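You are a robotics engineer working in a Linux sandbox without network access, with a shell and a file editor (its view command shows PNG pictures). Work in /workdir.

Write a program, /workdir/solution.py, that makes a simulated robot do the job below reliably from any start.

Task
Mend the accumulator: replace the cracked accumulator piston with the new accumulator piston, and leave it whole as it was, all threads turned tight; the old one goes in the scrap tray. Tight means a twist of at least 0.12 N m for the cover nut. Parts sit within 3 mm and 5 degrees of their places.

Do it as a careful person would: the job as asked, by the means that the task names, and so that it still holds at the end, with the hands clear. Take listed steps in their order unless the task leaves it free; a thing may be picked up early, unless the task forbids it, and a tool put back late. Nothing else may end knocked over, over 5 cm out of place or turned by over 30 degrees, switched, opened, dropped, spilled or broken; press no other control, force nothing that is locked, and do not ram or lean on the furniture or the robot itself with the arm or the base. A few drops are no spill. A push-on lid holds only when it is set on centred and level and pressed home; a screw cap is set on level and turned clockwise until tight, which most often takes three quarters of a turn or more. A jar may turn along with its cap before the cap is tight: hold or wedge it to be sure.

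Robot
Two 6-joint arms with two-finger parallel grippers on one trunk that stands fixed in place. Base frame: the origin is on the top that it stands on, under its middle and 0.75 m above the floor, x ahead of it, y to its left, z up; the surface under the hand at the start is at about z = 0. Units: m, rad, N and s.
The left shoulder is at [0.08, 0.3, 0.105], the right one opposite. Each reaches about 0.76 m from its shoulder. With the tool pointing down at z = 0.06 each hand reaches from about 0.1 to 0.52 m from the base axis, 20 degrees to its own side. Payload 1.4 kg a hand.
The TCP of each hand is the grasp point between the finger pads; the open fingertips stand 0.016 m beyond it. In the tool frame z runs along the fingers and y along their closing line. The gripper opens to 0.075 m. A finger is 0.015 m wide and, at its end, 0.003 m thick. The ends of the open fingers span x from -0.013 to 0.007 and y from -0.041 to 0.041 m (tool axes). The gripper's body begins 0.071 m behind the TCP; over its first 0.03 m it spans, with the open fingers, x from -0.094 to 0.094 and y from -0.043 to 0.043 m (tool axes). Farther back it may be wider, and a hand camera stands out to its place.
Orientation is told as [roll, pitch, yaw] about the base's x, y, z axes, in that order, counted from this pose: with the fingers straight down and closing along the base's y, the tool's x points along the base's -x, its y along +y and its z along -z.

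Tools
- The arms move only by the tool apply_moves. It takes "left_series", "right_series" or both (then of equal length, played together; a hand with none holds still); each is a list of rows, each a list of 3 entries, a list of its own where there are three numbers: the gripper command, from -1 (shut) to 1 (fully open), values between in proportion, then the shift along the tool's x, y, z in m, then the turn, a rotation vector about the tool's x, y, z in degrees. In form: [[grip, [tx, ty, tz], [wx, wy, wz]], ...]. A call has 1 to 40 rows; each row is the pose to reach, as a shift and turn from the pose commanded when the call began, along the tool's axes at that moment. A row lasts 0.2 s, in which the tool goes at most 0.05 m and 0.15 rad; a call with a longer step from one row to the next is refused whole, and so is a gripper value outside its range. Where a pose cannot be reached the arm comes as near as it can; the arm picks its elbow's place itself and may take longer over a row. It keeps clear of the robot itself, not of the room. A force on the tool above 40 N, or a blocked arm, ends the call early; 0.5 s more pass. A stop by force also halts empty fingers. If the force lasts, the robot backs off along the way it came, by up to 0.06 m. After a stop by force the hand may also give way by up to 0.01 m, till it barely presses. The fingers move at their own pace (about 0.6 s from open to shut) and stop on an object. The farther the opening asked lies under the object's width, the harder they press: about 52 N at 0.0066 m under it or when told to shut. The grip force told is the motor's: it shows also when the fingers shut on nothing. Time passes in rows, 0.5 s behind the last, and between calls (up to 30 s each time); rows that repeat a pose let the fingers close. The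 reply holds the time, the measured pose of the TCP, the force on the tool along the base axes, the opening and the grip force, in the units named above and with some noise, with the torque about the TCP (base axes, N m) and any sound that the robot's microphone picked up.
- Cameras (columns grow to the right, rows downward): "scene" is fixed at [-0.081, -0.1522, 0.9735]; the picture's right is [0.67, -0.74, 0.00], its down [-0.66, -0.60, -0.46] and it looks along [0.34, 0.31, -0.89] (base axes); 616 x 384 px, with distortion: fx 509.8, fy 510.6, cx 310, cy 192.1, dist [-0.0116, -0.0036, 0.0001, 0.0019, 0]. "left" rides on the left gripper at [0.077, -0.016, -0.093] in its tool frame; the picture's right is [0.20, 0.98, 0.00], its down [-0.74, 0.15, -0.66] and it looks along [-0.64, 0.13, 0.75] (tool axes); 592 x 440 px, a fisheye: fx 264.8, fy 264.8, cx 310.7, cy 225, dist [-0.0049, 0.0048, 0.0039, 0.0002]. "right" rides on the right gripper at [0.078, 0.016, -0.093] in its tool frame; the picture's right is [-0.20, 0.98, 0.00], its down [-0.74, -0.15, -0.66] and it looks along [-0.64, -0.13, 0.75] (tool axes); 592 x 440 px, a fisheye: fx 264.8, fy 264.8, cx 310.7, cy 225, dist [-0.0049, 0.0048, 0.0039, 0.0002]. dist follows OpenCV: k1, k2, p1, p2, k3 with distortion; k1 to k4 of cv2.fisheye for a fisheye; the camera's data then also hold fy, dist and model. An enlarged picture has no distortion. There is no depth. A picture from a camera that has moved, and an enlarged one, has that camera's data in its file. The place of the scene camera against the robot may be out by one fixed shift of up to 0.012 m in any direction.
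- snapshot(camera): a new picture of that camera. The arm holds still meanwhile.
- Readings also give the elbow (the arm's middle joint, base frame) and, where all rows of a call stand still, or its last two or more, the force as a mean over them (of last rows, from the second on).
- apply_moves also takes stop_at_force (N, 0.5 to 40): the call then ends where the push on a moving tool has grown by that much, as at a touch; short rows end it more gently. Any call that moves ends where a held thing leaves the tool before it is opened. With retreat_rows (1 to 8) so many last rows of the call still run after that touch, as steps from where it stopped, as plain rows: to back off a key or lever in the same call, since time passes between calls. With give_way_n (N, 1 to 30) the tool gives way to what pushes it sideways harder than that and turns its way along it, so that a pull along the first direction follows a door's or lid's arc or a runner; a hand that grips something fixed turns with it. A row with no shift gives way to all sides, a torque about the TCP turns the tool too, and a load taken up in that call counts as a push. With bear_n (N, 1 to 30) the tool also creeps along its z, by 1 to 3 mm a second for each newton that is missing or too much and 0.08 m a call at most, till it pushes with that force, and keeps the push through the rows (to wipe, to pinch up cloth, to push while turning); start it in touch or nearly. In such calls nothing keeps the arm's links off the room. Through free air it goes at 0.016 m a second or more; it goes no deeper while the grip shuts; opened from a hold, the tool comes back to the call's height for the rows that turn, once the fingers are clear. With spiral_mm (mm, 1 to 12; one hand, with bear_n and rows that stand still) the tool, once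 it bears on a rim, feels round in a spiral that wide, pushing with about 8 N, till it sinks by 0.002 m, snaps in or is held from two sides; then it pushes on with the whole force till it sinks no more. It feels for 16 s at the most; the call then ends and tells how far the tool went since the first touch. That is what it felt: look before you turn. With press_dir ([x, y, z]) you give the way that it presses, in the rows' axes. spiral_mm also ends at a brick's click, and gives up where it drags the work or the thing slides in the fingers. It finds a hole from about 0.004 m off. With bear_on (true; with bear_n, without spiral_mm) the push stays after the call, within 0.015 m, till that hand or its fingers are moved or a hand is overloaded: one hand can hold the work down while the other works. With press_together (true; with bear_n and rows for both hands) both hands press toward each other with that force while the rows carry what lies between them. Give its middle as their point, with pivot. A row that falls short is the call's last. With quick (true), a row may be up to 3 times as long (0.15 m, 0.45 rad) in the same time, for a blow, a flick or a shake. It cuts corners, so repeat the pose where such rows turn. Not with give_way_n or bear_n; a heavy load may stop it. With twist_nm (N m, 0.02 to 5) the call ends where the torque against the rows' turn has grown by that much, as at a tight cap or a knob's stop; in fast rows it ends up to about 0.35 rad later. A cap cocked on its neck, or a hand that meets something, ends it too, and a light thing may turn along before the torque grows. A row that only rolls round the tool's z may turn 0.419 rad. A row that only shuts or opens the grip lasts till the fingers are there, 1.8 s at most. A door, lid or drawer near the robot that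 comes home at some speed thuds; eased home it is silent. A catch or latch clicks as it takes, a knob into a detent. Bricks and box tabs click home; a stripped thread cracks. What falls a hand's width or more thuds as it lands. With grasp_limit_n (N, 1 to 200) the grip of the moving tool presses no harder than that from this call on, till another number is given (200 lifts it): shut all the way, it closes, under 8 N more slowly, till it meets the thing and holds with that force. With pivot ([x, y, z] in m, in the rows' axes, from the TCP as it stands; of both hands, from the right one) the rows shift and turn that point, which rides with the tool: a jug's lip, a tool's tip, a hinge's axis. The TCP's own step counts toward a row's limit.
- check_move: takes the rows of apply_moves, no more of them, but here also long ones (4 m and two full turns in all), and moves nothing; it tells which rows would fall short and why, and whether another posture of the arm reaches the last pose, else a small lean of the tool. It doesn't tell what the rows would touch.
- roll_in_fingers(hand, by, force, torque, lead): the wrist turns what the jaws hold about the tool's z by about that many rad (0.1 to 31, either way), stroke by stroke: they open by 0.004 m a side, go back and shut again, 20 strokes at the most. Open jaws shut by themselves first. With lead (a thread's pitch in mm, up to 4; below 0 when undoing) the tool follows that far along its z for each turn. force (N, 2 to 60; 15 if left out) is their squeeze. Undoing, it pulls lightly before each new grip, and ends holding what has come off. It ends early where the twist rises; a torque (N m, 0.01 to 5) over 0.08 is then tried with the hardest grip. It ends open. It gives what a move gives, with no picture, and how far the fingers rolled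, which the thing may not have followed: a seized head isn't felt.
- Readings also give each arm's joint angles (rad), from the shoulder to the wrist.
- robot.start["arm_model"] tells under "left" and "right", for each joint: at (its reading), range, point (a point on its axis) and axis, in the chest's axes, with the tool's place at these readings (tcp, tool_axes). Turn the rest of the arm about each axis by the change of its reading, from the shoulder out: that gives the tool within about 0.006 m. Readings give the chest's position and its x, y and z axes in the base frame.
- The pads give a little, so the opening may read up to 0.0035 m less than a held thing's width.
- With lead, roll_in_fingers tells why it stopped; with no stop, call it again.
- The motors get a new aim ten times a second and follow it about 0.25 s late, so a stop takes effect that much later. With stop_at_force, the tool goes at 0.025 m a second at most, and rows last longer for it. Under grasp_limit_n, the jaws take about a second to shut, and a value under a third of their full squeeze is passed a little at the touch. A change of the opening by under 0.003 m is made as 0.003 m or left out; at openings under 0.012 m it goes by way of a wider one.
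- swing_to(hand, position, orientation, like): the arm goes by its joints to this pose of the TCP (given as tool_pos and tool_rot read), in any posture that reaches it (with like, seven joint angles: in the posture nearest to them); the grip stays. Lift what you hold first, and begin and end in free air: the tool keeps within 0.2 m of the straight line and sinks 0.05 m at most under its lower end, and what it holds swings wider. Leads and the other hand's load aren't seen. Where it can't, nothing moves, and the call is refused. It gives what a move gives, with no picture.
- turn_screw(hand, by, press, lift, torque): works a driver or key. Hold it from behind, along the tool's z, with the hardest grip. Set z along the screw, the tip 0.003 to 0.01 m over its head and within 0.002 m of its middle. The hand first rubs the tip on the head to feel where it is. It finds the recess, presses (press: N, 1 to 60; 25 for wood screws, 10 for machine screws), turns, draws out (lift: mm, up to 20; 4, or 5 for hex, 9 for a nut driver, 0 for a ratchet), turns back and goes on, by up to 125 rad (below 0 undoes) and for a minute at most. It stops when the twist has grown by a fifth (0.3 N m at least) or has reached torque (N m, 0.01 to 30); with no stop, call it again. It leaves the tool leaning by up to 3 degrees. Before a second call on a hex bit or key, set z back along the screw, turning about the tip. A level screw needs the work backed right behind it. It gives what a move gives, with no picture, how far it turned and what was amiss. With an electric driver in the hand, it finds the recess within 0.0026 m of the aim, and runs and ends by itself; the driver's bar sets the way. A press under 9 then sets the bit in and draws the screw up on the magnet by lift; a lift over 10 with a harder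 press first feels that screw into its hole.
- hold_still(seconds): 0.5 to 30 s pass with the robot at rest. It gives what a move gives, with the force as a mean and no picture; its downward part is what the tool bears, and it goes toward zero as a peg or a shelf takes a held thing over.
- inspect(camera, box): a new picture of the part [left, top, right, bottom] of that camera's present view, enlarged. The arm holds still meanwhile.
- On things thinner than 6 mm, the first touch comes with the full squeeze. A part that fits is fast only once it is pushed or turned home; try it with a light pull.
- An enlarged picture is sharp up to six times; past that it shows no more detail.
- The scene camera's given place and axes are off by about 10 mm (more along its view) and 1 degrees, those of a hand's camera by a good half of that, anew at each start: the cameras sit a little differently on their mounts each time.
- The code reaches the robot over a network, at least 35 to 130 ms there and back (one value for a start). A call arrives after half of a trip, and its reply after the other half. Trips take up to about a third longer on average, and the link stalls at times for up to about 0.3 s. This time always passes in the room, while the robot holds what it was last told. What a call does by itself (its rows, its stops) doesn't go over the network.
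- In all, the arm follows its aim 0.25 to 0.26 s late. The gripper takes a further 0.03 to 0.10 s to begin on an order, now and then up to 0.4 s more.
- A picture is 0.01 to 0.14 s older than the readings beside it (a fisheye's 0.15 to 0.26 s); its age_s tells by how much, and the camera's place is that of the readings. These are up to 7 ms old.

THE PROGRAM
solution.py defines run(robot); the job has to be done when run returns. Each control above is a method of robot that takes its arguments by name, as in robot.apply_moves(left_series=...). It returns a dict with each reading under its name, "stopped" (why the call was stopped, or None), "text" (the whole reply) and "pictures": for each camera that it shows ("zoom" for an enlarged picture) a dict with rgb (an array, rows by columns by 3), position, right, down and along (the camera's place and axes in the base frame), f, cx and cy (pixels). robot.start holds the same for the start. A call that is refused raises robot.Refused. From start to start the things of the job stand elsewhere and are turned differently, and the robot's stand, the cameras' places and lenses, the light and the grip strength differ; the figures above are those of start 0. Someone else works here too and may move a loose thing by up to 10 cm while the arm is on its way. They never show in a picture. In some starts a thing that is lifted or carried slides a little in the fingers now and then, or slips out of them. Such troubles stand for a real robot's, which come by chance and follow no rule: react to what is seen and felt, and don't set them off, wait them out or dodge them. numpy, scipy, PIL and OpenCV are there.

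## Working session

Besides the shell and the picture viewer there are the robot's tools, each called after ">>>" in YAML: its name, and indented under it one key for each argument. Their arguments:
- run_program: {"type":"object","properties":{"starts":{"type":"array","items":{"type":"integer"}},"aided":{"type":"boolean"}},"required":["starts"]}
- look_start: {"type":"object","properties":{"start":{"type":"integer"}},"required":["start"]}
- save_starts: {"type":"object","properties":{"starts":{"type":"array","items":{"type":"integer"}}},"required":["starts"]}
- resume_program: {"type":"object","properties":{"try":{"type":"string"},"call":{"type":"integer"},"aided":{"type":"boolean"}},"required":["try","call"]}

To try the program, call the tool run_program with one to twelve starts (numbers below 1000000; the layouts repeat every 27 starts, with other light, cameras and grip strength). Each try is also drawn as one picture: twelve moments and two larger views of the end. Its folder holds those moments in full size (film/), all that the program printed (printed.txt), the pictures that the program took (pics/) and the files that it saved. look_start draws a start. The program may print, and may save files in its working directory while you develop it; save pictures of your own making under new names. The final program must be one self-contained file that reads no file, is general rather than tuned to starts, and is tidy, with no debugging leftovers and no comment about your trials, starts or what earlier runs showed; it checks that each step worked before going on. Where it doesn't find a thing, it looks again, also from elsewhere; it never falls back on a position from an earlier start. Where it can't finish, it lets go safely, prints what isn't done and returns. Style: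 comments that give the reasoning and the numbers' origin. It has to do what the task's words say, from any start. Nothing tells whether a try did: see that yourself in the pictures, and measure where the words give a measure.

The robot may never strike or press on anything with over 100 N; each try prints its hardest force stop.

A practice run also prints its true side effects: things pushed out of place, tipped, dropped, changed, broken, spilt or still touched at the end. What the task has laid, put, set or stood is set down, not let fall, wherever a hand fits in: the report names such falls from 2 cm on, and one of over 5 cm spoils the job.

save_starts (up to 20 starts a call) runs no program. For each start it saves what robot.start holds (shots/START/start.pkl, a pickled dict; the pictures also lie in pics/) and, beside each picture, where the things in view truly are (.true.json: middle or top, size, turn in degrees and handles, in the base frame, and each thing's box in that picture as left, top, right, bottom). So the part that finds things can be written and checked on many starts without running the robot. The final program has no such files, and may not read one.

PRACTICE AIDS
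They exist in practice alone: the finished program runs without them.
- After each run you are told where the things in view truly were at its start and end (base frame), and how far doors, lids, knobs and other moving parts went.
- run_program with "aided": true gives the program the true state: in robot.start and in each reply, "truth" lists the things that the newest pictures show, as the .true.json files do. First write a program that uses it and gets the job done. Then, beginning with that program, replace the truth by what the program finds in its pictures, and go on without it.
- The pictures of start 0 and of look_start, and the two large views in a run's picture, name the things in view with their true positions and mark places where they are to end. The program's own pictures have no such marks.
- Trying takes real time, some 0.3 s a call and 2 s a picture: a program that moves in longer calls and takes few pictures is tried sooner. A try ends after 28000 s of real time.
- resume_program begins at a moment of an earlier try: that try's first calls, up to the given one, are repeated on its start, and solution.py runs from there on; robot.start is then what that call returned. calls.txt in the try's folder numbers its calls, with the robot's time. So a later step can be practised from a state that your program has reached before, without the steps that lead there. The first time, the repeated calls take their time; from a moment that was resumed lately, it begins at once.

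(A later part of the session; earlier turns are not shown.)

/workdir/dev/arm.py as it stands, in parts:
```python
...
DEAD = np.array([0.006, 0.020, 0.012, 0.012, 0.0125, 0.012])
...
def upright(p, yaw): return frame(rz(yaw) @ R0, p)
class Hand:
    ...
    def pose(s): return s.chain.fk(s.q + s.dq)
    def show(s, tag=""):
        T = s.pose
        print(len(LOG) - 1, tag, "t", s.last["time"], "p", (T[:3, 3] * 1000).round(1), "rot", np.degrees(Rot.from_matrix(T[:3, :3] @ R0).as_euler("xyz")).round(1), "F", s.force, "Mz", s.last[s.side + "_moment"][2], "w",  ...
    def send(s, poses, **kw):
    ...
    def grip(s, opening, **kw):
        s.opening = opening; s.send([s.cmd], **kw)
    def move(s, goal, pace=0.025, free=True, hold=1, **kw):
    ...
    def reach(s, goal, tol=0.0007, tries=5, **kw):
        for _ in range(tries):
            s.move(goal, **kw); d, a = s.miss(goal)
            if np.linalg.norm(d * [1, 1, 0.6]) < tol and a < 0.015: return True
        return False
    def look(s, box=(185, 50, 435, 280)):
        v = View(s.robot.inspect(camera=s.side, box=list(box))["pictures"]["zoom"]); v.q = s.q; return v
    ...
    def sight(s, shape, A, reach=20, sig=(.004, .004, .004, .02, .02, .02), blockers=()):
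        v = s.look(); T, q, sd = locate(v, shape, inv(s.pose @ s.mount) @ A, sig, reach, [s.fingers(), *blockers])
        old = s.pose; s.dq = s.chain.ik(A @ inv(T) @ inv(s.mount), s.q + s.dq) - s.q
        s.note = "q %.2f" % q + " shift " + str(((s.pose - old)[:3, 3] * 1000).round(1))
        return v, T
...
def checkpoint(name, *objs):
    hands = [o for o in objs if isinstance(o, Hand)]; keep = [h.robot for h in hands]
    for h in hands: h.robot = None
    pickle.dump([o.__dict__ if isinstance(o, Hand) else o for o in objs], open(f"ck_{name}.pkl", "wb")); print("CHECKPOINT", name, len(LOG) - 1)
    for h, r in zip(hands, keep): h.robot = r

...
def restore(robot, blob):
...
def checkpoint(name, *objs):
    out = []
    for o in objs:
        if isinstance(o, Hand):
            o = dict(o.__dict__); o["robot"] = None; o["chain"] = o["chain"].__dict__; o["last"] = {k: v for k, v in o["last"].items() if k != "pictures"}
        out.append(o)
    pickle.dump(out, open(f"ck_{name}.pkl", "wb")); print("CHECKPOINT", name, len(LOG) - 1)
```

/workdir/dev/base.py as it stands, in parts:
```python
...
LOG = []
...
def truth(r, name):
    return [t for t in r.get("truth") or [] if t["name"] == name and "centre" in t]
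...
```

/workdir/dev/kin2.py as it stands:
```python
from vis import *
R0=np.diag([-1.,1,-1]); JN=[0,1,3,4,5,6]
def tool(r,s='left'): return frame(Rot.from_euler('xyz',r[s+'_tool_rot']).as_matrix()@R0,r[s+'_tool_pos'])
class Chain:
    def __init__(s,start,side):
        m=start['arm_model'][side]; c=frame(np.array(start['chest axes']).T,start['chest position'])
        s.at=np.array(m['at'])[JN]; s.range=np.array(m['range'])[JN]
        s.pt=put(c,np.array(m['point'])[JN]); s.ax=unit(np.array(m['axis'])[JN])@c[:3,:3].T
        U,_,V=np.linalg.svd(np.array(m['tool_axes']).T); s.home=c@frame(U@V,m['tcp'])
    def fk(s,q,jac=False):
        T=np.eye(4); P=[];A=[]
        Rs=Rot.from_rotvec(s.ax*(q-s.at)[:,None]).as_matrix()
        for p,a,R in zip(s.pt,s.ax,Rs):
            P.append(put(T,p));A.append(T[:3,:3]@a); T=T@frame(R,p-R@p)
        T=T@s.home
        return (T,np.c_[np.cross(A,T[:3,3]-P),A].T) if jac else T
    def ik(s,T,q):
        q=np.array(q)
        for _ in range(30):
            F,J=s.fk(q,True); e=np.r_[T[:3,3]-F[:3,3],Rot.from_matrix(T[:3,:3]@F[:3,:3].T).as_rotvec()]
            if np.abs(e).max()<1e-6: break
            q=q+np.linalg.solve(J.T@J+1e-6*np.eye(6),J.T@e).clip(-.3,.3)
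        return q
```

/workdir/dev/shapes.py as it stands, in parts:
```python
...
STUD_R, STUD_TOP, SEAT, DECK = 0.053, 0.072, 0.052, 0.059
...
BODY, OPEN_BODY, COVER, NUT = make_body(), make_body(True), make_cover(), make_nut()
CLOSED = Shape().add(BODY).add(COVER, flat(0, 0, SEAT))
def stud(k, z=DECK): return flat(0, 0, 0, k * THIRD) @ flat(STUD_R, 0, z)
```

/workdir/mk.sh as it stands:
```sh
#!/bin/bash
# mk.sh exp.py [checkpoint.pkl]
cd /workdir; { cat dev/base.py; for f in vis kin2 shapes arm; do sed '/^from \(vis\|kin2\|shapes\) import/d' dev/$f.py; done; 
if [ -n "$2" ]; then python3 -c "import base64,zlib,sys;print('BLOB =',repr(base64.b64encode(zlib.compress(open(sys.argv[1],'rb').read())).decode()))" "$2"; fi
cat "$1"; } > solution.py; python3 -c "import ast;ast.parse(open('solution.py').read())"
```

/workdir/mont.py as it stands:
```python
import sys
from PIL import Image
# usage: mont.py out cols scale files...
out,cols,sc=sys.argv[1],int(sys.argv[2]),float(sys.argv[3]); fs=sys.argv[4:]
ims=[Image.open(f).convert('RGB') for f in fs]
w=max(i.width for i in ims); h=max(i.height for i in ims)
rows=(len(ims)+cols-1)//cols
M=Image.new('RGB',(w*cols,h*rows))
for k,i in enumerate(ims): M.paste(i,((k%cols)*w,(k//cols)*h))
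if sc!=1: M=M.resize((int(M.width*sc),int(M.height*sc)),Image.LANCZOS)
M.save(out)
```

```bash
cd /workdir; head -50 runs/010_start6/printed.txt | cut -c1-150; ls runs/010_start6/pics | tail -4; ls runs/010_start6
```

```text
2  t 4.5 p [232.   78.9 130.9] rot [ -0.1   0.9 -51.8] F [-4.2  4.1 -3.1] Mz 0.05 w 0.075 0.0 
mount 0.8817392024048399 [ 0.9036 -2.7833 -1.8928] [ 0.337  -0.0842 -0.5195]
15  t 18.4 p [289.1  79.7  96.8] rot [   0.6   -0.1 -149.6] F [ 2.5 -4.   0.6] Mz -0.04 w 0.0301 0.0 
20  t 22.5 p [288.3  79.7  78.3] rot [   0.2    0.3 -150.2] F [ 1.7 -0.9 -1.7] Mz -0.02 w 0.0301 0.0 
24 shut t 25.6 p [288.5  80.7  77.7] rot [  -0.1   -0.1 -150.1] F [-0.6 -0.4  0.4] Mz 0.08 w 0.0162 53.0 
25 rolled t 28.6 p [288.4  79.1  78.8] rot [-0.8 -0.4 26.9] F [ 3.8 -2.5  0.5] Mz -0.08 w 0.0162 52.8 
27 back t 32.5 p [282.8  66.9  78.4] rot [   2.6   -2.5 -148.6] F [ 0.3 -6.4  1.6] Mz 0.42 w 0.0306 0.0 
   nut [0.288, 0.08, 0.065] 89.0 0 [0.06, 0.071] q 0.81 shift [-1.3 -1.3  0.3]
31 shut t 35.8 p [275.2  74.   77.1] rot [  -0.    -3.9 -151.2] F [-2.2 -6.4  5.1] Mz 0.08 w 0.0 37.4 
32 rolled t 38.8 p [292.2  68.3  79.5] rot [-3.4  1.6 27.4] F [ 4.1 -8.1 -0.7] Mz -0.09 w 0.0 37.3 
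34 back t 42.7 p [291.8  85.   78.9] rot [  -0.1    0.  -148.9] F [ 3.  -3.7  0.2] Mz 0.08 w 0.0301 0.0 
   nut [0.288, 0.08, 0.065] -172.0 0 [0.06, 0.071] q 0.81 shift [ 1.1  1.5 -0.3]
38 shut t 45.9 p [288.2  80.9  77. ] rot [  -0.1   -0.3 -150.1] F [-2.6  4.1 -0.3] Mz -0.09 w 0.0174 53.4 
39 rolled t 48.8 p [288.3  77.8  78.4] rot [-1.   0.6 26.5] F [ 4.1 -3.6  0.2] Mz -0.1 w 0.0174 52.9 
41 back t 52.7 p [288.6  83.5  78.6] rot [  -0.2    0.  -149. ] F [ 4.7 -4.2  1.3] Mz 0.07 w 0.0306 0.1 
   nut [0.288, 0.08, 0.066] 5.0 0 [0.061, 0.072] q 0.80 shift [ 0.5 -0.2  0.9]
44 shut t 54.9 p [288.7  80.2  80.3] rot [   0.     0.  -150.3] F [-1.2  2.9  0.4] Mz 0.06 w 0.0142 53.0 
45 rolled t 57.9 p [289.   77.2  81.9] rot [-1.   0.2 27. ] F [ 3.6 -3.2  1.2] Mz -0.06 w 0.0142 53.2 
46 pulled t 58.8 p [287.9  77.3  82.4] rot [-0.8  0.5 27.4] F [-1.7 -2.1 -8.2] Mz 0.03 w 0.0142 52.5 
48 back t 62.8 p [289.3  84.3  80.1] rot [  -0.1    0.1 -149.1] F [ 4.  -3.7  1. ] Mz 0.07 w 0.0302 0.1 
   nut [0.288, 0.08, 0.067] 175.0 0 [0.061, 0.072] q 0.80 shift [-0.6  0.5 -0.5]
52 shut t 66.0 p [287.6  81.3  78.1] rot [  -0.4    0.2 -150. ] F [-0.9  4.1 -0.2] Mz -0.09 w 0.0174 52.9 
53 rolled t 68.9 p [289.1  77.7  79.1] rot [-1.   0.5 26.7] F [ 2.6 -3.1  0.6] Mz -0.08 w 0.0174 52.9 
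54 pulled t 69.9 p [288.2  77.7  79.7] rot [-0.9  0.6 27.2] F [-0.5 -1.3 -7. ] Mz 0.08 w 0.0174 53.4 
56 back t 73.8 p [288.5  82.3  81.2] rot [   0.1   -0.1 -149.1] F [ 3.5 -3.8  0.4] Mz 0.06 w 0.0294 0.2 
   nut [0.288, 0.08, 0.067] -8.0 0 [0.062, 0.073] q 0.79 shift [-0.2  0.  -0.2]
59 shut t 76.0 p [287.7  80.4  81. ] rot [  -0.3   -0.  -150.5] F [-3.2  4.4  0.8] Mz 0.07 w 0.0142 52.5 
60 rolled t 79.0 p [289.   77.6  82.3] rot [-1.   0.2 27.3] F [ 4.5 -4.7  0.4] Mz -0.1 w 0.0142 52.2 
61 pulled t 79.9 p [287.5  77.7  82.8] rot [-0.8  0.5 27.7] F [-0.7 -0.4 -7.7] Mz 0.01 w 0.0142 53.1 
63 back t 83.8 p [287.8  81.3  81.4] rot [  -0.1   -0.3 -148.8] F [ 3.  -3.9  0.7] Mz 0.09 w 0.0302 0.1 
   nut [0.288, 0.08, 0.068] 176.0 0 [0.062, 0.073] q 0.79 shift [-0.4  0.4 -0. ]
66 shut t 86.1 p [287.6  81.3  80.4] rot [  -0.4   -0.1 -150.1] F [ 2.1 -1.9  2. ] Mz 0.11 w 0.0174 52.8 
67 rolled t 89.0 p [288.3  77.7  81.7] rot [-0.8  0.3 27. ] F [ 2.9 -3.1  0.3] Mz -0.04 w 0.0174 53.2 
68 pulled t 90.0 p [286.8  77.9  82.1] rot [-0.6  0.5 27.4] F [-0.2  0.1 -8.1] Mz 0.03 w 0.0174 53.1 
70 back t 93.9 p [286.8  82.5  79.6] rot [  -0.1   -0.2 -148.7] F [ 3.9 -4.9  0.6] Mz 0.05 w 0.0306 0.1 
   nut [0.288, 0.08, 0.069] -6.0 0 [0.063, 0.074] q 0.80 shift [ 0.8 -0.8  1.4]
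73 shut t 96.1 p [288.   80.6  80.6] rot [  -0.3    0.1 -150. ] F [-2.4  4.   0. ] Mz 0.05 w 0.0174 53.4 
74 rolled t 99.1 p [289.2  77.5  81.8] rot [-1.   0.2 27.2] F [ 3.4 -3.9  0. ] Mz -0.08 w 0.0174 53.2 
75 pulled t 100.0 p [288.   77.2  82.2] rot [-0.8  0.3 27.5] F [-0.9 -0.5 -6.1] Mz 0.0 w 0.0174 53.1 
77 back t 103.9 p [288.5  81.9  82.6] rot [   0.1   -0.1 -148.8] F [ 3.4 -4.1  1.8] Mz 0.03 w 0.0294 0.0 
   nut [0.288, 0.08, 0.069] 171.0 0 [0.064, 0.075] q 0.78 shift [-0.7  0.6 -1.3]
81 shut t 107.1 p [287.9  81.7  80.2] rot [  -0.4   -0.3 -149.8] F [-4.   2.7  0.5] Mz 0.02 w 0.0176 53.1 
82 rolled t 110.0 p [288.9  77.7  81.9] rot [-0.4  0.1 26.6] F [ 3.4 -3.3  0. ] Mz -0.11 w 0.0176 53.2 
83 pulled t 111.0 p [287.8  77.3  82.3] rot [-0.1  0.3 27.1] F [-1.7  0.1 -7. ] Mz 0.01 w 0.0176 53.2 
85 back t 114.9 p [288.6  78.   84.7] rot [   0.3   -0.2 -149.2] F [ 3.3 -4.5  0.3] Mz 0.08 w 0.0296 0.0 
   nut [0.288, 0.08, 0.07] -11.0 0 [0.064, 0.075] q 0.80 shift [-0.3  0.2  0. ]
89 shut t 118.1 p [287.1  81.2  84.4] rot [  -0.2    0.5 -149.7] F [ 3.8 -3.3  1.2] Mz -0.04 w 0.0142 52.8 
90 rolled t 121.1 p [288.4  77.8  85.2] rot [-1.   0.2 26.7] F [ 2.3 -3.1  1.5] Mz -0.08 w 0.0142 52.6 
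91 pulled t 122.0 p [287.2  77.7  85.8] rot [-0.8  0.6 27.1] F [-1.4 -0.9 -8.1] Mz -0.02 w 0.0142 52.7 
93 back t 125.9 p [288.2  79.8  83.6] rot [   0.2   -0.3 -149.1] F [ 3.9 -5.   0.7] Mz 0.06 w 0.0302 0.0 
131_zoom.json
131_zoom.png
137_zoom.json
137_zoom.png
calls.txt
ck_a.pkl
film
film.png
log.pkl
pics
printed.txt
solution.py
```

View /workdir/runs/010_start6/pics/137_zoom.png

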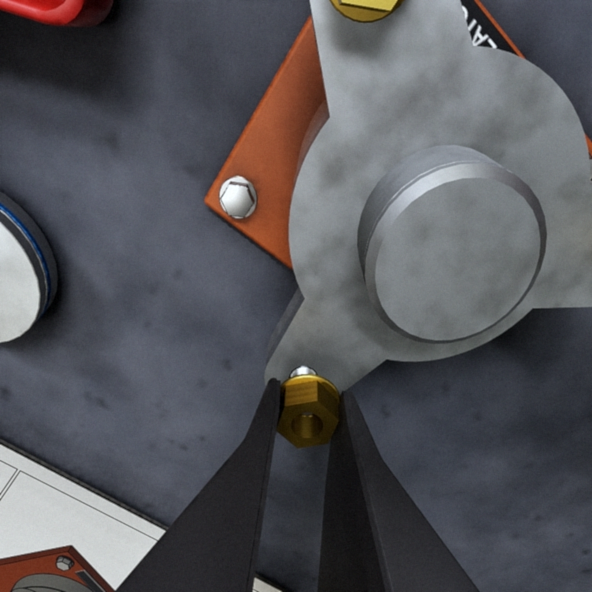

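```bash
cd /workdir && cat >> dev/arm.py <<'E'
def near(p, name="cover nut"):
    for l in LOG[::-1]:
        ts = truth(l[2], name)
        if ts: return min(ts, key=lambda t: np.linalg.norm(np.array(t["centre"]) - p))
def bearing(h, p): return np.arctan2(p[1] - h.chain.pt[0, 1], p[0] - h.chain.pt[0, 0])
def yaw_of(T): return np.arctan2(-T[1, 0], -T[0, 0])
def sweep(h, pts, pace=0.3, **kw):
    """pts: (x, y, z, yaw) way points"""
    T = h.pose; way = [np.r_[T[:3, 3], yaw_of(T)]]; way[0][3] += 2 * np.pi * np.round((pts[0][3] - way[0][3]) / (2 * np.pi)) if abs(pts[0][3] - way[0][3]) > 4.2 else 0
    for b in np.array(pts, float):
        a = way[-1]; n = int(max(1, np.ceil(abs(b[3] - a[3]) / pace), np.ceil(np.linalg.norm(b[:3] - a[:3]) / 0.025)))
        way += [a + (b - a) * (i + 1) / n for i in range(n)]
    qs = [h.q]
    for w in way[1:]: qs.append(h.chain.ik(upright(w[:3], w[3]), qs[-1] + h.dq) - h.dq)
    qs = np.array(qs); sg = np.clip(np.diff(qs, axis=0) / 0.003, -1, 1)
    poses = [h.chain.fk(q) for q in np.clip(qs[1:] + h.centre + sg * DEAD, *h.chain.range.T)]
    h.send(poses + poses[-1:], quick=True, **kw)
def unscrew(h, A, k, shape):
    p = (A @ stud(k))[:3, 3]; b = bearing(h, p)
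    y0 = np.radians(30 + 60 * np.round((np.degrees(b) - 95 - 30) / 60)); y0 = max(y0, b - np.radians(110)); y1 = y0 + np.pi
    h.grip(0.032); foot = DECK
    sweep(h, [np.r_[p[:2], 0.11, y0]])
    for i in range(22):
        h.sight(shape, A); t = near(p); foot = t["foot_top_z"][0]; print("   nut", t["centre"], t["yaw"], h.note)
        z = foot + 0.0185
        h.move(upright([p[0], p[1], z], y0), pace=0.008); h.show("down")
        h.grip(0)
        sweep(h, [np.r_[p[:2], z + 0.0006, y1]]); h.show("rolled")
        if foot > 0.064:
            z0 = h.pose[2, 3]; G = h.pose; G[2, 3] += 0.005; h.move(G, free=False); h.show("pulled")
            if h.pose[2, 3] - z0 > 0.003: return True
        h.grip(0.032)
        sweep(h, [np.r_[p[:2], z + 0.012, y1], np.r_[p[:2], z + 0.012, y0]])
def lay(h, xy, z, yaw=None, up=0.115, opening=0.032):
    T = h.pose; y = yaw_of(T)
    h.move(upright(np.r_[T[:2, 3], up], y), pace=0.01)
    if yaw is None: yaw = bearing(h, xy)
    sweep(h, [np.r_[xy, up, yaw]], pace=0.2)
    h.reach(upright(np.r_[xy, z + 0.015], yaw), tries=2, tol=0.002); h.show("above")
    h.move(upright(np.r_[xy, z - 0.003], yaw), pace=0.004, free=False); h.show("set")
    h.look(); h.grip(opening); h.show("open"); h.look()
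    h.move(upright(np.r_[xy, z + 0.03], yaw), pace=0.01); h.look()
    h.move(upright(np.r_[xy, up], yaw))
E
cat > dev/e8.py <<'E'
def main(robot):
    h, A = restore(robot, BLOB)
    spots = [(0.33, 0.20), (0.33, 0.25), (0.33, 0.30)]
    lay(h, spots[0], 0.0185); print(near(np.r_[spots[0], 0]))
    for k in (1, 2):
        print(unscrew(h, A, k, CLOSED))
        lay(h, spots[k], 0.0185); print(near(np.r_[spots[k], 0]))
    c = A[:3, 3]; b = bearing(h, c)
    h.grip(0.06)
    for y in (b - 1.2, b + 1.2, b):
        sweep(h, [np.r_[c[:2], 0.125, y]]); h.sight(BODY, A); print(h.note, near(c, "accumulator cover"))
    checkpoint("a", h, A)
E
./mk.sh dev/e8.py runs/010_start6/ck_a.pkl
```

```text
(no output)
```

>>> resume_program:
  try: "010_start6"
  call: 114
  aided: true

```text
start 6: the program ran to its end; ended at 452 s after 203 calls; force stops 0; side effects: none; picture: runs/011_start6/film.png
truly, at the start (base frame, m): new accumulator piston middle [0.348, -0.027, 0.022], turned -148.0 degrees; accumulator cover middle [0.248, 0.08, 0.067], turned -90.0 degrees; cover nut middle [0.288, 0.08, 0.065], turned -90.0 degrees; cover nut middle [0.208, 0.126, 0.065], turned -90.0 degrees; cover nut middle [0.209, 0.034, 0.065], turned -90.0 degrees; scrap tray top [0.217, -0.083, 0.004], turned -157.0 degrees; pump cover middle [0.31, -0.35, 0.012], turned -90.0 degrees; leaflet middle [0.542, 0.11, 0.133], turned -95.0 degrees; outer rotor middle [0.2, -0.375, 0.006], turned -90.0 degrees; leaflet middle [0.564, -0.52, 0.133], turned -90.0 degrees; pump dowel middle [0.355, -0.555, 0.017], turned -90.0 degrees; pump body middle [0.235, -0.52, 0.018], turned -90.0 degrees; scrap tray middle [0.217, -0.083, 0.014], turned -157.0 degrees; pump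 dowel middle [0.355, -0.595, 0.017], turned -90.0 degrees; inner rotor middle [0.365, 0.6, 0.028], turned -92.0 degrees; pump screw middle [0.355, -0.635, 0.014], turned -90.0 degrees
truly, at the end (base frame, m): new accumulator piston middle [0.348, -0.027, 0.022], turned -148.0 degrees; accumulator cover middle [0.248, 0.08, 0.067], turned -90.0 degrees; cover nut middle [0.332, 0.201, 0.006], turned -56.0 degrees; cover nut middle [0.327, 0.258, 0.006], turned 42.0 degrees; scrap tray top [0.217, -0.083, 0.004], turned -157.0 degrees; pump cover middle [0.31, -0.35, 0.012], turned -90.0 degrees; scrap tray middle [0.217, -0.083, 0.014], turned -157.0 degrees; outer rotor middle [0.2, -0.375, 0.006], turned -90.0 degrees; leaflet middle [0.564, -0.52, 0.133], turned -90.0 degrees; pump dowel middle [0.355, -0.555, 0.017], turned -90.0 degrees; pump body middle [0.235, -0.52, 0.018], turned -90.0 degrees; leaflet middle [0.542, 0.11, 0.133], turned -95.0 degrees; pump dowel middle [0.355, -0.595, 0.017], turned -90.0 degrees; pump screw middle [0.355, -0.635, 0.014], turned -90.0 degrees; pump screw middle [0.355, -0.675, 0.014], turned -90.0 degrees
209, 0.034, 0.07] 81.0 q 0.78 shift [-0.8  1.1  0. ]
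161 down t 394.0 p [207.9  34.5  85. ] rot [  -0.1   -0.1 -149.9] F [-1.1 -1.7  3.1] Mz 0.1 w 0.0317 0.0 
163 rolled t 397.9 p [210.4  32.7  84.8] rot [-1.2 -0.8 28.8] F [ 2.9 -3.4 -0.3] Mz -0.07 w 0.016 52.7 
164 pulled t 398.9 p [209.6  32.9  85.1] rot [-0.9 -1.  29.3] F [-0.2 -2.3 -7.6] Mz 0.01 w 0.0158 52.8 
   nut [0.208, 0.034, 0.071] -101.0 q 0.78 shift [ 0.4 -0.6  0. ]
168 down t 404.5 p [208.2  34.7  83.1] rot [   0.1   -0.1 -150.1] F [-0.2  0.   2.6] Mz 0.07 w 0.0318 0.0 
170 rolled t 408.4 p [210.2  32.4  84.6] rot [-0.8 -0.7 29.2] F [ 3.4 -4.8  0.2] Mz -0.06 w 0.016 53.3 
171 pulled t 409.3 p [208.5  32.8  84.8] rot [-0.4 -0.7 29.7] F [ 0.  -0.6 -8.9] Mz 0.01 w 0.0158 52.9 
   nut [0.208, 0.034, 0.071] 81.0 q 0.80 shift [ 0.2 -0.7  0.1]
175 down t 415.1 p [208.2  33.3  84.3] rot [   0.    -0.1 -150.1] F [-0.3 -0.9  1.9] Mz 0.03 w 0.0318 0.0 
177 rolled t 419.0 p [210.5  32.8  84.4] rot [-0.7 -0.7 28.7] F [ 2.6 -3.5 -0.8] Mz -0.07 w 0.0176 52.7 
178 pulled t 419.9 p [209.6  33.3  84.6] rot [-0.4 -0.8 29.3] F [-2.2 -0.8 -9. ] Mz 0.0 w 0.0176 53.3 
   nut [0.209, 0.034, 0.072] -98.0 q 0.79 shift [-0.3  0.6 -0.1]
182 down t 425.5 p [208.3  34.5  85.2] rot [   0.1    0.3 -149.5] F [-0.8 -0.1  1.6] Mz 0.08 w 0.0317 0.0 
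184 rolled t 429.4 p [210.4  32.3  86. ] rot [-1.  -0.2 29. ] F [ 3.3 -4.8  1.3] Mz 0.0 w 0.0158 52.7 
185 pulled t 430.4 p [208.2  33.5  91.8] rot [-0.7 -0.2 29.4] F [ 0.   1.  -3.8] Mz 0.01 w 0.0158 52.7 
True
189 above t 437.4 p [329.2 299.5  35.1] rot [ 0.  -0.2 -0.2] F [ 5.4  0.1 -0.3] Mz 0.02 w 0.0158 52.9 
190 set t 439.2 p [330.6 300.   19.3] rot [ 0.1 -0.5 -0. ] F [0.4 0.2 5.9] Mz -0.08 w 0.0158 52.6 
192 open t 440.2 p [330.8 299.8  18.1] rot [ 0.  -0.5  0.2] F [ 0.1 -0.3  4.9] Mz -0.1 w 0.0318 0.1 
{'name': 'cover nut', 'centre': [0.325, 0.306, 0.006], 'size': [0.019, 0.019, 0.011], 'yaw': 52.0, 'tilt': 0, 'foot_top_z': [0.0, 0.011]}
q 0.71 shift [-1.  -0.7 -7.3] {'name': 'accumulator cover', 'centre': [0.248, 0.08, 0.067], 'size': [0.116, 0.104, 0.03], 'yaw': -90.0, 'tilt': 0, 'foot_top_z': [0.052, 0.082]}
q 0.76 shift [-1.2  4.7  0.9] {'name': 'accumulator cover', 'centre': [0.248, 0.08, 0.067], 'size': [0.116, 0.104, 0.03], 'yaw': -90.0, 'tilt': 0, 'foot_top_z': [0.052, 0.082]}
q 0.75 shift [-0.6 -2.1 -1.1] {'name': 'accumulator cover', 'centre': [0.248, 0.08, 0.067], 'size': [0.116, 0.104, 0.03], 'yaw': -90.0, 'tilt': 0, 'foot_top_z': [0.052, 0.082]}
CHECKPOINT a 203
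```

```bash
cd /workdir; grep -v "^[0-9]* \(pulled\|rolled\)" runs/011_start6/printed.txt | cut -c1-130 | head -50; ls runs/011_start6/pics | tail -14; python3 mont.py v/a.png 3 0.8 $(ls runs/011_start6/pics/*zoom.png | tail -6)
```

```text
3 above t 158.0 p [331.9 200.3  33.2] rot [  0.1  -0.4 -20.3] F [0.8 0.2 2.3] Mz 0.08 w 0.0176 52.6 
4 set t 159.7 p [331.8 198.8  16.5] rot [ -0.5  -0.7 -20.2] F [1.  1.5 2.9] Mz -0.05 w 0.0176 53.1 
6 open t 160.8 p [330.3 195.7  16.6] rot [ -1.2  -0.7 -20.1] F [0.1 1.2 4.2] Mz -0.07 w 0.0317 0.2 
{'name': 'cover nut', 'centre': [0.332, 0.201, 0.006], 'size': [0.019, 0.019, 0.011], 'yaw': -56.0, 'tilt': 0, 'foot_top_z': [0.0,
   nut [0.208, 0.126, 0.065] -90.0 q 0.83 shift [-1.3 -3.4  4.8]
14 down t 169.0 p [209.6 123.1  77.7] rot [  -0.6    0.  -149.7] F [-0.8 -1.   1.4] Mz 0.06 w 0.0317 0.0 
   nut [0.208, 0.126, 0.065] 88.0 q 0.81 shift [-1.   1.1 -0.3]
20 down t 178.5 p [209.4 125.7  78.3] rot [   0.2    0.1 -149.9] F [ 0.  -0.2  2.2] Mz 0.09 w 0.0325 0.1 
   nut [0.208, 0.126, 0.066] -92.0 q 0.81 shift [-0.1  0.3  0. ]
26 down t 187.9 p [208.5 126.1  78.3] rot [  -0.2    0.2 -150. ] F [-0.2  0.2  2.5] Mz 0.03 w 0.0322 0.1 
   nut [0.208, 0.126, 0.066] 87.0 q 0.82 shift [-0.2 -0.3 -0.1]
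32 down t 197.5 p [208.9 127.   79.6] rot [   0.2   -0.1 -150.2] F [-0.6 -1.4  2.8] Mz 0.02 w 0.0325 0.0 
   nut [0.208, 0.126, 0.067] -93.0 q 0.82 shift [ 0.2 -0.3  0.2]
38 down t 207.2 p [209.  124.7  79.8] rot [  -0.    -0.2 -149.9] F [-2.1 -0.9  3.1] Mz 0.03 w 0.0322 0.0 
   nut [0.208, 0.126, 0.068] 85.0 q 0.81 shift [ 0.   0.2 -0.1]
44 down t 216.9 p [208.4 124.9  80.6] rot [   0.1    0.  -150. ] F [-0.3 -0.4  2.2] Mz 0.07 w 0.0325 0.0 
   nut [0.208, 0.126, 0.068] -95.0 q 0.81 shift [0.1 0.2 0.2]
50 down t 226.4 p [207.7 127.3  81.4] rot [  -0.1    0.  -150.2] F [-0.7 -1.   2.3] Mz 0.11 w 0.0325 0.3 
   nut [0.208, 0.126, 0.069] 85.0 q 0.81 shift [ 0.1 -0.2  0. ]
56 down t 235.9 p [209.3 126.1  81.4] rot [  -0.    -0.1 -150. ] F [-0.7 -0.5  1.8] Mz 0.06 w 0.0325 0.0 
   nut [0.208, 0.126, 0.069] -96.0 q 0.81 shift [-0.6 -0.  -0.3]
62 down t 245.4 p [208.5 126.8  82.4] rot [  -0.1    0.  -150.1] F [-1.3  0.5  2.6] Mz 0.06 w 0.0325 0.2 
   nut [0.209, 0.126, 0.07] 84.0 q 0.80 shift [ 0.6 -0.5  0.8]
68 down t 254.9 p [208.5 125.6  83.2] rot [  -0.3   -0.1 -149.7] F [-0.9  0.1  2.2] Mz 0.11 w 0.0325 0.0 
   nut [0.208, 0.126, 0.071] -97.0 q 0.81 shift [-0.6  0.9 -0.8]
75 down t 265.5 p [208.3 125.6  82.9] rot [   0.1    0.1 -150.3] F [-0.6 -0.6  2.4] Mz 0.07 w 0.0315 0.0 
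   nut [0.209, 0.126, 0.071] 83.0 q 0.81 shift [ 0.5 -0.6  0.1]
82 down t 276.0 p [209.2 126.   85. ] rot [  -0.     0.  -150.3] F [-0.3 -0.6  3.2] Mz 0.0 w 0.0315 0.0 
   nut [0.208, 0.126, 0.072] -98.0 q 0.81 shift [-0.2  0.1 -0.1]
89 down t 286.5 p [208.  125.5  84.1] rot [   0.    0. -150.] F [-1.1 -1.6  3.3] Mz 0.05 w 0.032 0.1 
True
96 above t 297.6 p [330.3 251.1  35.1] rot [  0.1   0.  -10.1] F [ 5.4 -1.3 -0.4] Mz -0.08 w 0.0176 52.7 
97 set t 299.4 p [331.3 248.6  18.9] rot [ -0.2  -0.5 -10.6] F [0.2 0.  6.4] Mz 0.03 w 0.0176 52.9 
99 open t 300.4 p [329.9 244.7  19.4] rot [ -1.2  -0.5 -10.8] F [-0.1 -0.4  6. ] Mz 0.04 w 0.0315 0.1 
{'name': 'cover nut', 'centre': [0.327, 0.258, 0.006], 'size': [0.019, 0.019, 0.011], 'yaw': 42.0, 'tilt': 0, 'foot_top_z': [0.0, 
   nut [0.209, 0.034, 0.065] -90.0 q 0.79 shift [ 2.4  0.5 -1.3]
107 down t 308.6 p [206.9  33.2  76.3] rot [  -0.5    0.3 -150.8] F [ 0.6 -1.5  4.2] Mz -0.03 w 0.0317 0.6 
   nut [0.209, 0.034, 0.065] 90.0 q 0.79 shift [0.2 0.  0.6]
113 down t 318.2 p [208.7  32.7  77.3] rot [   0.1   -0.4 -149.4] F [-0.1 -1.5  2.8] Mz 0.04 w 0.0322 0.2 
   nut [0.209, 0.034, 0.066] -92.0 q 0.79 shift [-0.9  0.6 -0.6]
119 down t 327.8 p [209.5  33.1  77.9] rot [   0.3   -0.1 -150.1] F [-1.2 -1.4  2.4] Mz 0.09 w 0.0325 0.0 
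   nut [0.209, 0.034, 0.066] 87.0 q 0.79 shift [ 0.1 -0.4  0.4]
125 down t 337.0 p [209.1  34.8  79.6] rot [   0.2   -0.  -149.7] F [-0.5 -0.5  1.4] Mz 0.12 w 0.0325 0.0 
   nut [0.208, 0.034, 0.067] -94.0 q 0.79 shift [ 0.2 -0.1 -0.5]
131 down t 346.5 p [208.2  34.8  79.7] rot [   0.2   -0.1 -150. ] F [-0.2  0.3  2.8] Mz 0.03 w 0.0322 0.0 
   nut [0.208, 0.034, 0.068] 85.0 q 0.80 shift [ 0.1 -0.  -0. ]
137 down t 356.0 p [207.8  33.8  80.3] rot [  -0.1   -0.1 -149.9] F [-0.3 -1.4  1.5] Mz 0.07 w 0.0322 0.2 
   nut [0.209, 0.034, 0.068] -96.0 q 0.80 shift [-0.1  0.5 -0.3]
143 down t 365.5 p [209.6  34.4  81.4] rot [  -0.1    0.1 -149.9] F [-0.8  0.2  1.9] Mz 0.06 w 0.0325 0.1 
   nut [0.208, 0.034, 0.069] 83.0 q 0.79 shift [-0.   0.7  0.1]
337_zoom.json
337_zoom.png
348_zoom.json
348_zoom.png
350_zoom.json
350_zoom.png
352_zoom.json
352_zoom.png
356_zoom.json
356_zoom.png
358_zoom.json
358_zoom.png
360_zoom.json
360_zoom.png
```

View /workdir/v/a.png

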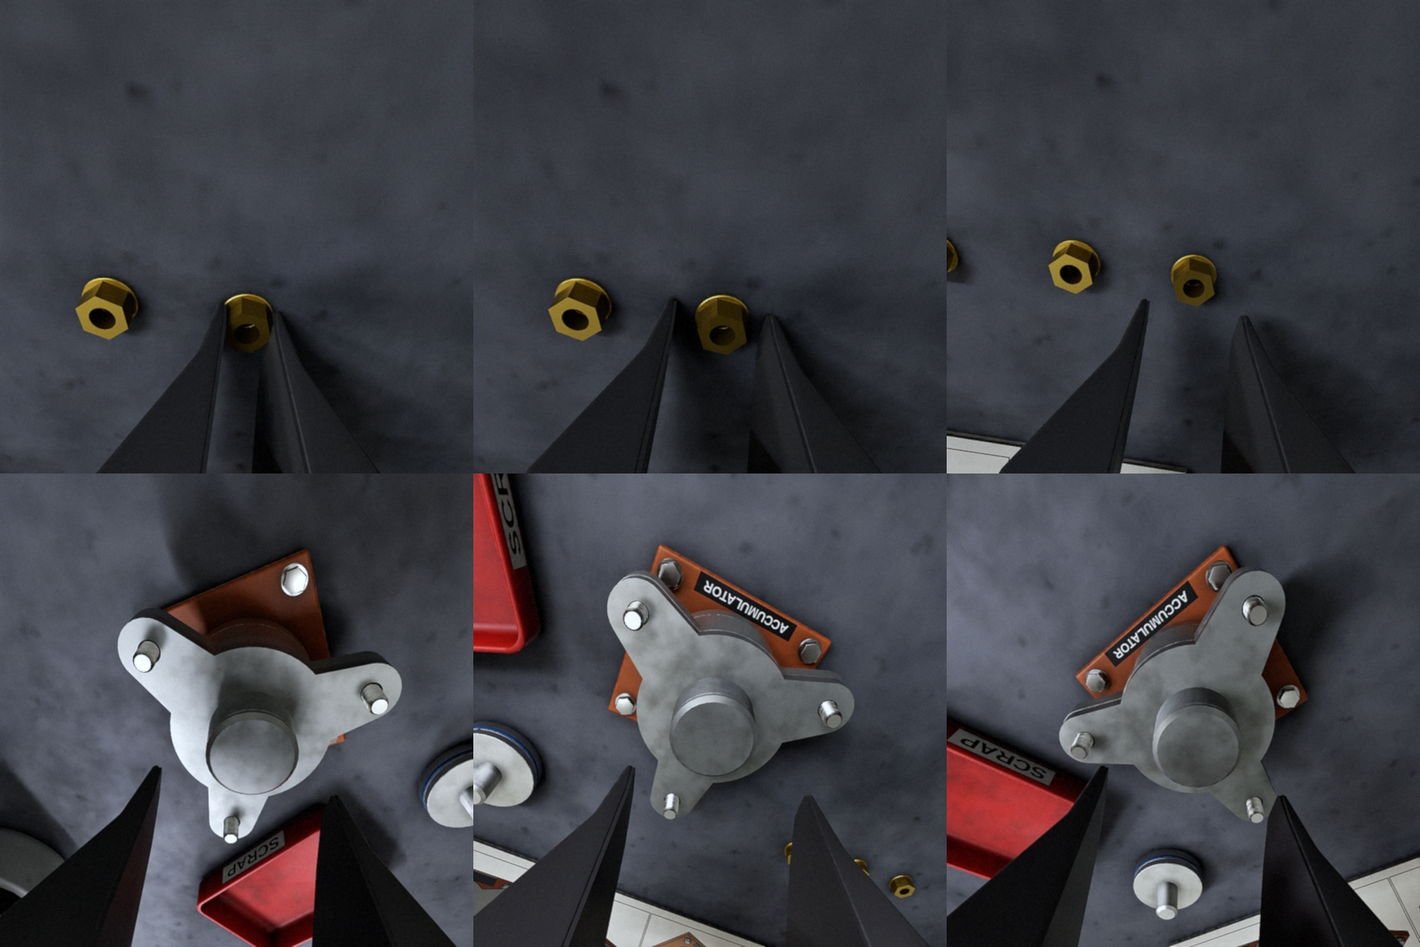

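```bash
cd /workdir && cat > dev/e9.py <<'E'
def tellall(*names):
    for l in LOG[::-1]:
        if l[2].get("truth"):
            for t in l[2]["truth"]:
                if not any(k in t["name"] for k in ("leaflet", "pump", "rotor", "tray", "nut", "new")): print("     ", {k: v for k, v in t.items() if k != "box"})
            return
def main(robot):
    h, A = restore(robot, BLOB)
    c = A[:3, 3]; b = bearing(h, c); y = np.radians(-90 + 60)
    h.grip(0.056)
    h.reach(upright(c + [0, 0, 0.105], y)); h.sight(CLOSED, A)
    h.reach(upright(c + [0, 0, 0.079], y), pace=0.008); h.sight(CLOSED, A); h.show()
    h.grip(0); h.show("shut"); h.look()
    for z in (0.089, 0.105, 0.125):
        h.move(upright(c + [0, 0, z], y), pace=0.004, free=False); h.show("up"); h.look(); tellall()
    lay(h, (0.21, 0.25), 0.027, yaw=y, up=0.125, opening=0.056); tellall()
    h.grip(0.075)
    for yy, d in ((b - 1.5, 0), (b + 1.5, 0), (b, 0.0), (b, 0.03), (b, 0.06)):
        sweep(h, [np.r_[c[:2] + d * np.array([np.cos(b), np.sin(b)]), 0.115, yy]]); h.sight(OPEN_BODY, A); print(h.note)
    tellall()
    checkpoint("a", h, A)
E
./mk.sh dev/e9.py runs/011_start6/ck_a.pkl
```

```text
(no output)
```

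>>> resume_program:
  try: "011_start6"
  call: 203
  aided: true

```text
start 6: the program ran to its end; ended at 336 s after 46 calls; force stops 2, the hardest at 62 N; side effects: none; picture: runs/012_start6/film.png
truly, at the start (base frame, m): new accumulator piston middle [0.348, -0.027, 0.022], turned -148.0 degrees; accumulator cover middle [0.248, 0.08, 0.067], turned -90.0 degrees; cover nut middle [0.288, 0.08, 0.065], turned -90.0 degrees; cover nut middle [0.208, 0.126, 0.065], turned -90.0 degrees; cover nut middle [0.209, 0.034, 0.065], turned -90.0 degrees; scrap tray top [0.217, -0.083, 0.004], turned -157.0 degrees; pump cover middle [0.31, -0.35, 0.012], turned -90.0 degrees; leaflet middle [0.542, 0.11, 0.133], turned -95.0 degrees; outer rotor middle [0.2, -0.375, 0.006], turned -90.0 degrees; leaflet middle [0.564, -0.52, 0.133], turned -90.0 degrees; pump dowel middle [0.355, -0.555, 0.017], turned -90.0 degrees; pump body middle [0.235, -0.52, 0.018], turned -90.0 degrees; scrap tray middle [0.217, -0.083, 0.014], turned -157.0 degrees; pump dowel middle [0.355, -0.595, 0.017], turned -90.0 degrees; inner rotor middle [0.365, 0.6, 0.028], turned -92.0 degrees; pump screw middle [0.355, -0.635, 0.014], turned -90.0 degrees
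truly, at the end (base frame, m): new accumulator piston middle [0.348, -0.027, 0.022], turned -148.0 degrees; accumulator cover middle [0.248, 0.08, 0.067], turned -89.0 degrees; cover nut middle [0.332, 0.201, 0.006], turned -56.0 degrees; cover nut middle [0.208, 0.126, 0.071], turned 0.0 degrees; cover nut middle [0.208, 0.034, 0.065], turned -90.0 degrees; scrap tray top [0.217, -0.083, 0.004], turned -157.0 degrees; pump cover middle [0.31, -0.35, 0.012], turned -90.0 degrees; scrap tray middle [0.217, -0.083, 0.014], turned -157.0 degrees; outer rotor middle [0.2, -0.375, 0.006], turned -90.0 degrees; leaflet middle [0.542, 0.11, 0.133], turned -95.0 degrees; leaflet middle [0.564, -0.52, 0.133], turned -90.0 degrees; pump dowel middle [0.355, -0.555, 0.017], turned -90.0 degrees; pump body middle [0.235, -0.52, 0.018], turned -90.0 degrees; pump dowel middle [0.355, -0.595, 0.017], turned -90.0 degrees; pump screw middle [0.355, -0.635, 0.014], turned -90.0 degrees; pump screw middle [0.355, -0.675, 0.014], turned -90.0 degrees
16  t 303.8 p [238.8 149.3  68.1] rot [  -4.7    0.3 -162.4] F [ 0.2 13.9 17.6] Mz 0.03 w 0.0547 0.2 
17 shut t 305.3 p [250.4 123.8  64.7] rot [   0.2    1.3 -165.3] F [ 2.7  6.8 11.7] Mz -0.12 w 0.0 40.3 
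19 up t 306.2 p [250.4 123.7  64.7] rot [   0.2    1.3 -165.3] F [ 2.1  9.5 11.8] Mz -0.11 w 0.0 40.9 
      {'name': 'accumulator cover', 'centre': [0.248, 0.08, 0.067], 'size': [0.116, 0.104, 0.03], 'yaw': -90.0, 'tilt': 0, 'foot_top_z': [0.052, 0.082]}
21 up t 307.0 p [250.3 123.6  64.7] rot [   0.2    1.3 -165.3] F [ 3.   8.  10.7] Mz -0.07 w 0.0 40.7 
      {'name': 'accumulator cover', 'centre': [0.248, 0.08, 0.067], 'size': [0.116, 0.104, 0.03], 'yaw': -90.0, 'tilt': 0, 'foot_top_z': [0.052, 0.082]}
23 up t 307.9 p [250.2 123.5  64.7] rot [   0.     1.6 -165.6] F [ 3.9 10.1 10.8] Mz -0.1 w 0.0 40.3 
      {'name': 'accumulator cover', 'centre': [0.248, 0.08, 0.067], 'size': [0.116, 0.104, 0.03], 'yaw': -90.0, 'tilt': 0, 'foot_top_z': [0.052, 0.082]}
28 above t 319.2 p [190.6 249.3  70.8] rot [ 12.3  -0.4 -22.5] F [-1.6  0.3 -2.7] Mz -0.07 w 0.0 40.5 
29 set t 321.4 p [206.7 246.8  72.5] rot [ 12.4  -6.2 -24.6] F [ 2.5 -4.1  1.8] Mz 0.05 w 0.0 40.5 
31 open t 322.6 p [207.1 246.5  72.5] rot [ 12.4  -6.4 -24.6] F [ 2.6 -2.8  1.7] Mz 0.07 w 0.0555 0.0 
      {'name': 'accumulator cover', 'centre': [0.248, 0.08, 0.067], 'size': [0.116, 0.104, 0.03], 'yaw': -89.0, 'tilt': 0, 'foot_top_z': [0.052, 0.082]}
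q 0.53 shift [-0.1  6.5 -3.1]
q 0.56 shift [-3.6 -2.2  2.6]
q 0.65 shift [ 6.  -6.7 -2.7]
q 0.72 shift [-0.8  1.  -7.8]
q 0.72 shift [ 0.8  1.  -0.2]
      {'name': 'accumulator cover', 'centre': [0.248, 0.08, 0.067], 'size': [0.116, 0.104, 0.03], 'yaw': -89.0, 'tilt': 0, 'foot_top_z': [0.052, 0.082]}
CHECKPOINT a 46
```

```bash
cd /workdir && tail -2 runs/011_start6/calls.txt; sed -n 203p runs/011_start6/calls.txt
```

```text
316 451.9 s apply_moves
317 451.9 s inspect
203 286.5 s apply_moves
```

>>> resume_program:
  try: "011_start6"
  call: 317
  aided: true

```text
start 6: the program ran to its end; ended at 490 s after 41 calls; force stops 0; side effects: none; picture: runs/013_start6/film.png
truly, at the start (base frame, m): new accumulator piston middle [0.348, -0.027, 0.022], turned -148.0 degrees; accumulator cover middle [0.248, 0.08, 0.067], turned -90.0 degrees; cover nut middle [0.288, 0.08, 0.065], turned -90.0 degrees; cover nut middle [0.208, 0.126, 0.065], turned -90.0 degrees; cover nut middle [0.209, 0.034, 0.065], turned -90.0 degrees; scrap tray top [0.217, -0.083, 0.004], turned -157.0 degrees; pump cover middle [0.31, -0.35, 0.012], turned -90.0 degrees; leaflet middle [0.542, 0.11, 0.133], turned -95.0 degrees; outer rotor middle [0.2, -0.375, 0.006], turned -90.0 degrees; leaflet middle [0.564, -0.52, 0.133], turned -90.0 degrees; pump dowel middle [0.355, -0.555, 0.017], turned -90.0 degrees; pump body middle [0.235, -0.52, 0.018], turned -90.0 degrees; scrap tray middle [0.217, -0.083, 0.014], turned -157.0 degrees; pump dowel middle [0.355, -0.595, 0.017], turned -90.0 degrees; inner rotor middle [0.365, 0.6, 0.028], turned -92.0 degrees; pump screw middle [0.355, -0.635, 0.014], turned -90.0 degrees
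truly, at the end (base frame, m): new accumulator piston middle [0.348, -0.027, 0.022], turned -148.0 degrees; narrow spring middle [0.235, 0.08, 0.061], turned -90.0 degrees; accumulator cover middle [0.221, 0.249, 0.015], turned -90.0 degrees; cover nut middle [0.332, 0.201, 0.006], turned -56.0 degrees; cover nut middle [0.327, 0.258, 0.006], turned 43.0 degrees; cover nut middle [0.326, 0.306, 0.006], turned 48.0 degrees; cracked accumulator piston middle [0.235, 0.08, 0.05], turned -90.0 degrees; scrap tray top [0.217, -0.083, 0.004], turned -157.0 degrees; pump cover middle [0.31, -0.35, 0.012], turned -90.0 degrees; scrap tray middle [0.217, -0.083, 0.014], turned -157.0 degrees; outer rotor middle [0.2, -0.375, 0.006], turned -90.0 degrees; leaflet middle [0.564, -0.52, 0.133], turned -90.0 degrees; leaflet middle [0.542, 0.11, 0.133], turned -95.0 degrees; pump dowel middle [0.355, -0.555, 0.017], turned -90.0 degrees; pump body middle [0.235, -0.52, 0.018], turned -90.0 degrees; pump dowel middle [0.355, -0.595, 0.017], turned -90.0 degrees
12  t 463.2 p [236.3  79.8  79.3] rot [ -0.1  -0.3 -29.9] F [ 3.8 -2.3  0.6] Mz -0.08 w 0.0557 0.0 
13 shut t 464.6 p [236.2  79.7  79.3] rot [ -0.1  -0.3 -29.9] F [ 3.  -2.5  0.5] Mz -0.05 w 0.0373 52.6 
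15 up t 466.0 p [235.3  80.2  84.8] rot [  0.2  -0.  -30.1] F [ 1.4  0.3 -3.9] Mz 0.02 w 0.0373 52.9 
      {'name': 'accumulator cover', 'centre': [0.248, 0.08, 0.072], 'size': [0.116, 0.104, 0.03], 'yaw': -90.0, 'tilt': 0, 'foot_top_z': [0.057, 0.087]}
17 up t 468.0 p [234.   80.7 102.1] rot [  0.1   0.6 -30.1] F [ 0.3  1.2 -5.2] Mz -0.01 w 0.0373 52.9 
      {'name': 'accumulator cover', 'centre': [0.246, 0.08, 0.09], 'size': [0.116, 0.104, 0.03], 'yaw': -90.0, 'tilt': 1, 'foot_top_z': [0.073, 0.106]}
19 up t 470.1 p [235.1  80.8 121.1] rot [  0.5   0.6 -29.8] F [ 0.7  0.2 -3.6] Mz -0.06 w 0.0373 52.9 
      {'name': 'accumulator cover', 'centre': [0.247, 0.08, 0.109], 'size': [0.116, 0.104, 0.03], 'yaw': -90.0, 'tilt': 1, 'foot_top_z': [0.092, 0.125]}
      {'name': 'cracked accumulator piston', 'centre': [0.235, 0.08, 0.05], 'size': [0.055, 0.055, 0.044], 'yaw': -90.0, 'tilt': 0, 'foot_top_z': [0.028, 0.072]}
23 above t 474.8 p [210.1 249.6  40.8] rot [ -0.2   0.2 -30.2] F [-0.7 -1.7  1.4] Mz 0.06 w 0.0373 53.2 
24 set t 475.5 p [210.9 249.1  40.4] rot [ -0.1  -0.1 -30.2] F [-0.1 -1.   1.8] Mz 0.09 w 0.0373 53.3 
26 open t 476.6 p [210.8 249.2  40.4] rot [ -0.1  -0.1 -30.2] F [-1.3 -1.1  1.4] Mz 0.05 w 0.0563 0.1 
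      {'name': 'accumulator cover', 'centre': [0.221, 0.249, 0.015], 'size': [0.116, 0.104, 0.03], 'yaw': -90.0, 'tilt': 0, 'foot_top_z': [0.0, 0.03]}
      {'name': 'cracked accumulator piston', 'centre': [0.235, 0.08, 0.05], 'size': [0.055, 0.055, 0.044], 'yaw': -90.0, 'tilt': 0, 'foot_top_z': [0.028, 0.072]}
q 0.86 shift [-2.6 -0.9  0.5]
q 0.85 shift [-1.7  3.3  0.1]
q 0.87 shift [-0.5 -0.9 -0.8]
q 0.85 shift [ 1.4 -0.5 -1.6]
q 0.87 shift [ 0.2  0.  -0.3]
      {'name': 'narrow spring', 'centre': [0.235, 0.08, 0.061], 'size': [0.024, 0.024, 0.03], 'yaw': -90.0, 'tilt': 0, 'foot_top_z': [0.046, 0.076]}
      {'name': 'accumulator cover', 'centre': [0.221, 0.249, 0.015], 'size': [0.116, 0.104, 0.03], 'yaw': -90.0, 'tilt': 0, 'foot_top_z': [0.0, 0.03]}
      {'name': 'cracked accumulator piston', 'centre': [0.235, 0.08, 0.05], 'size': [0.055, 0.055, 0.044], 'yaw': -90.0, 'tilt': 0, 'foot_top_z': [0.028, 0.072]}
CHECKPOINT a 41
```

```bash
cd /workdir; tail -1 runs/013_start6/calls.txt; python3 mont.py v/a.png 3 0.9 $(ls runs/013_start6/pics/*zoom.png | tail -12 | sed -n '1p;4p;7p;8p;10p;12p')
```

```text
358 490.2 s inspect
```

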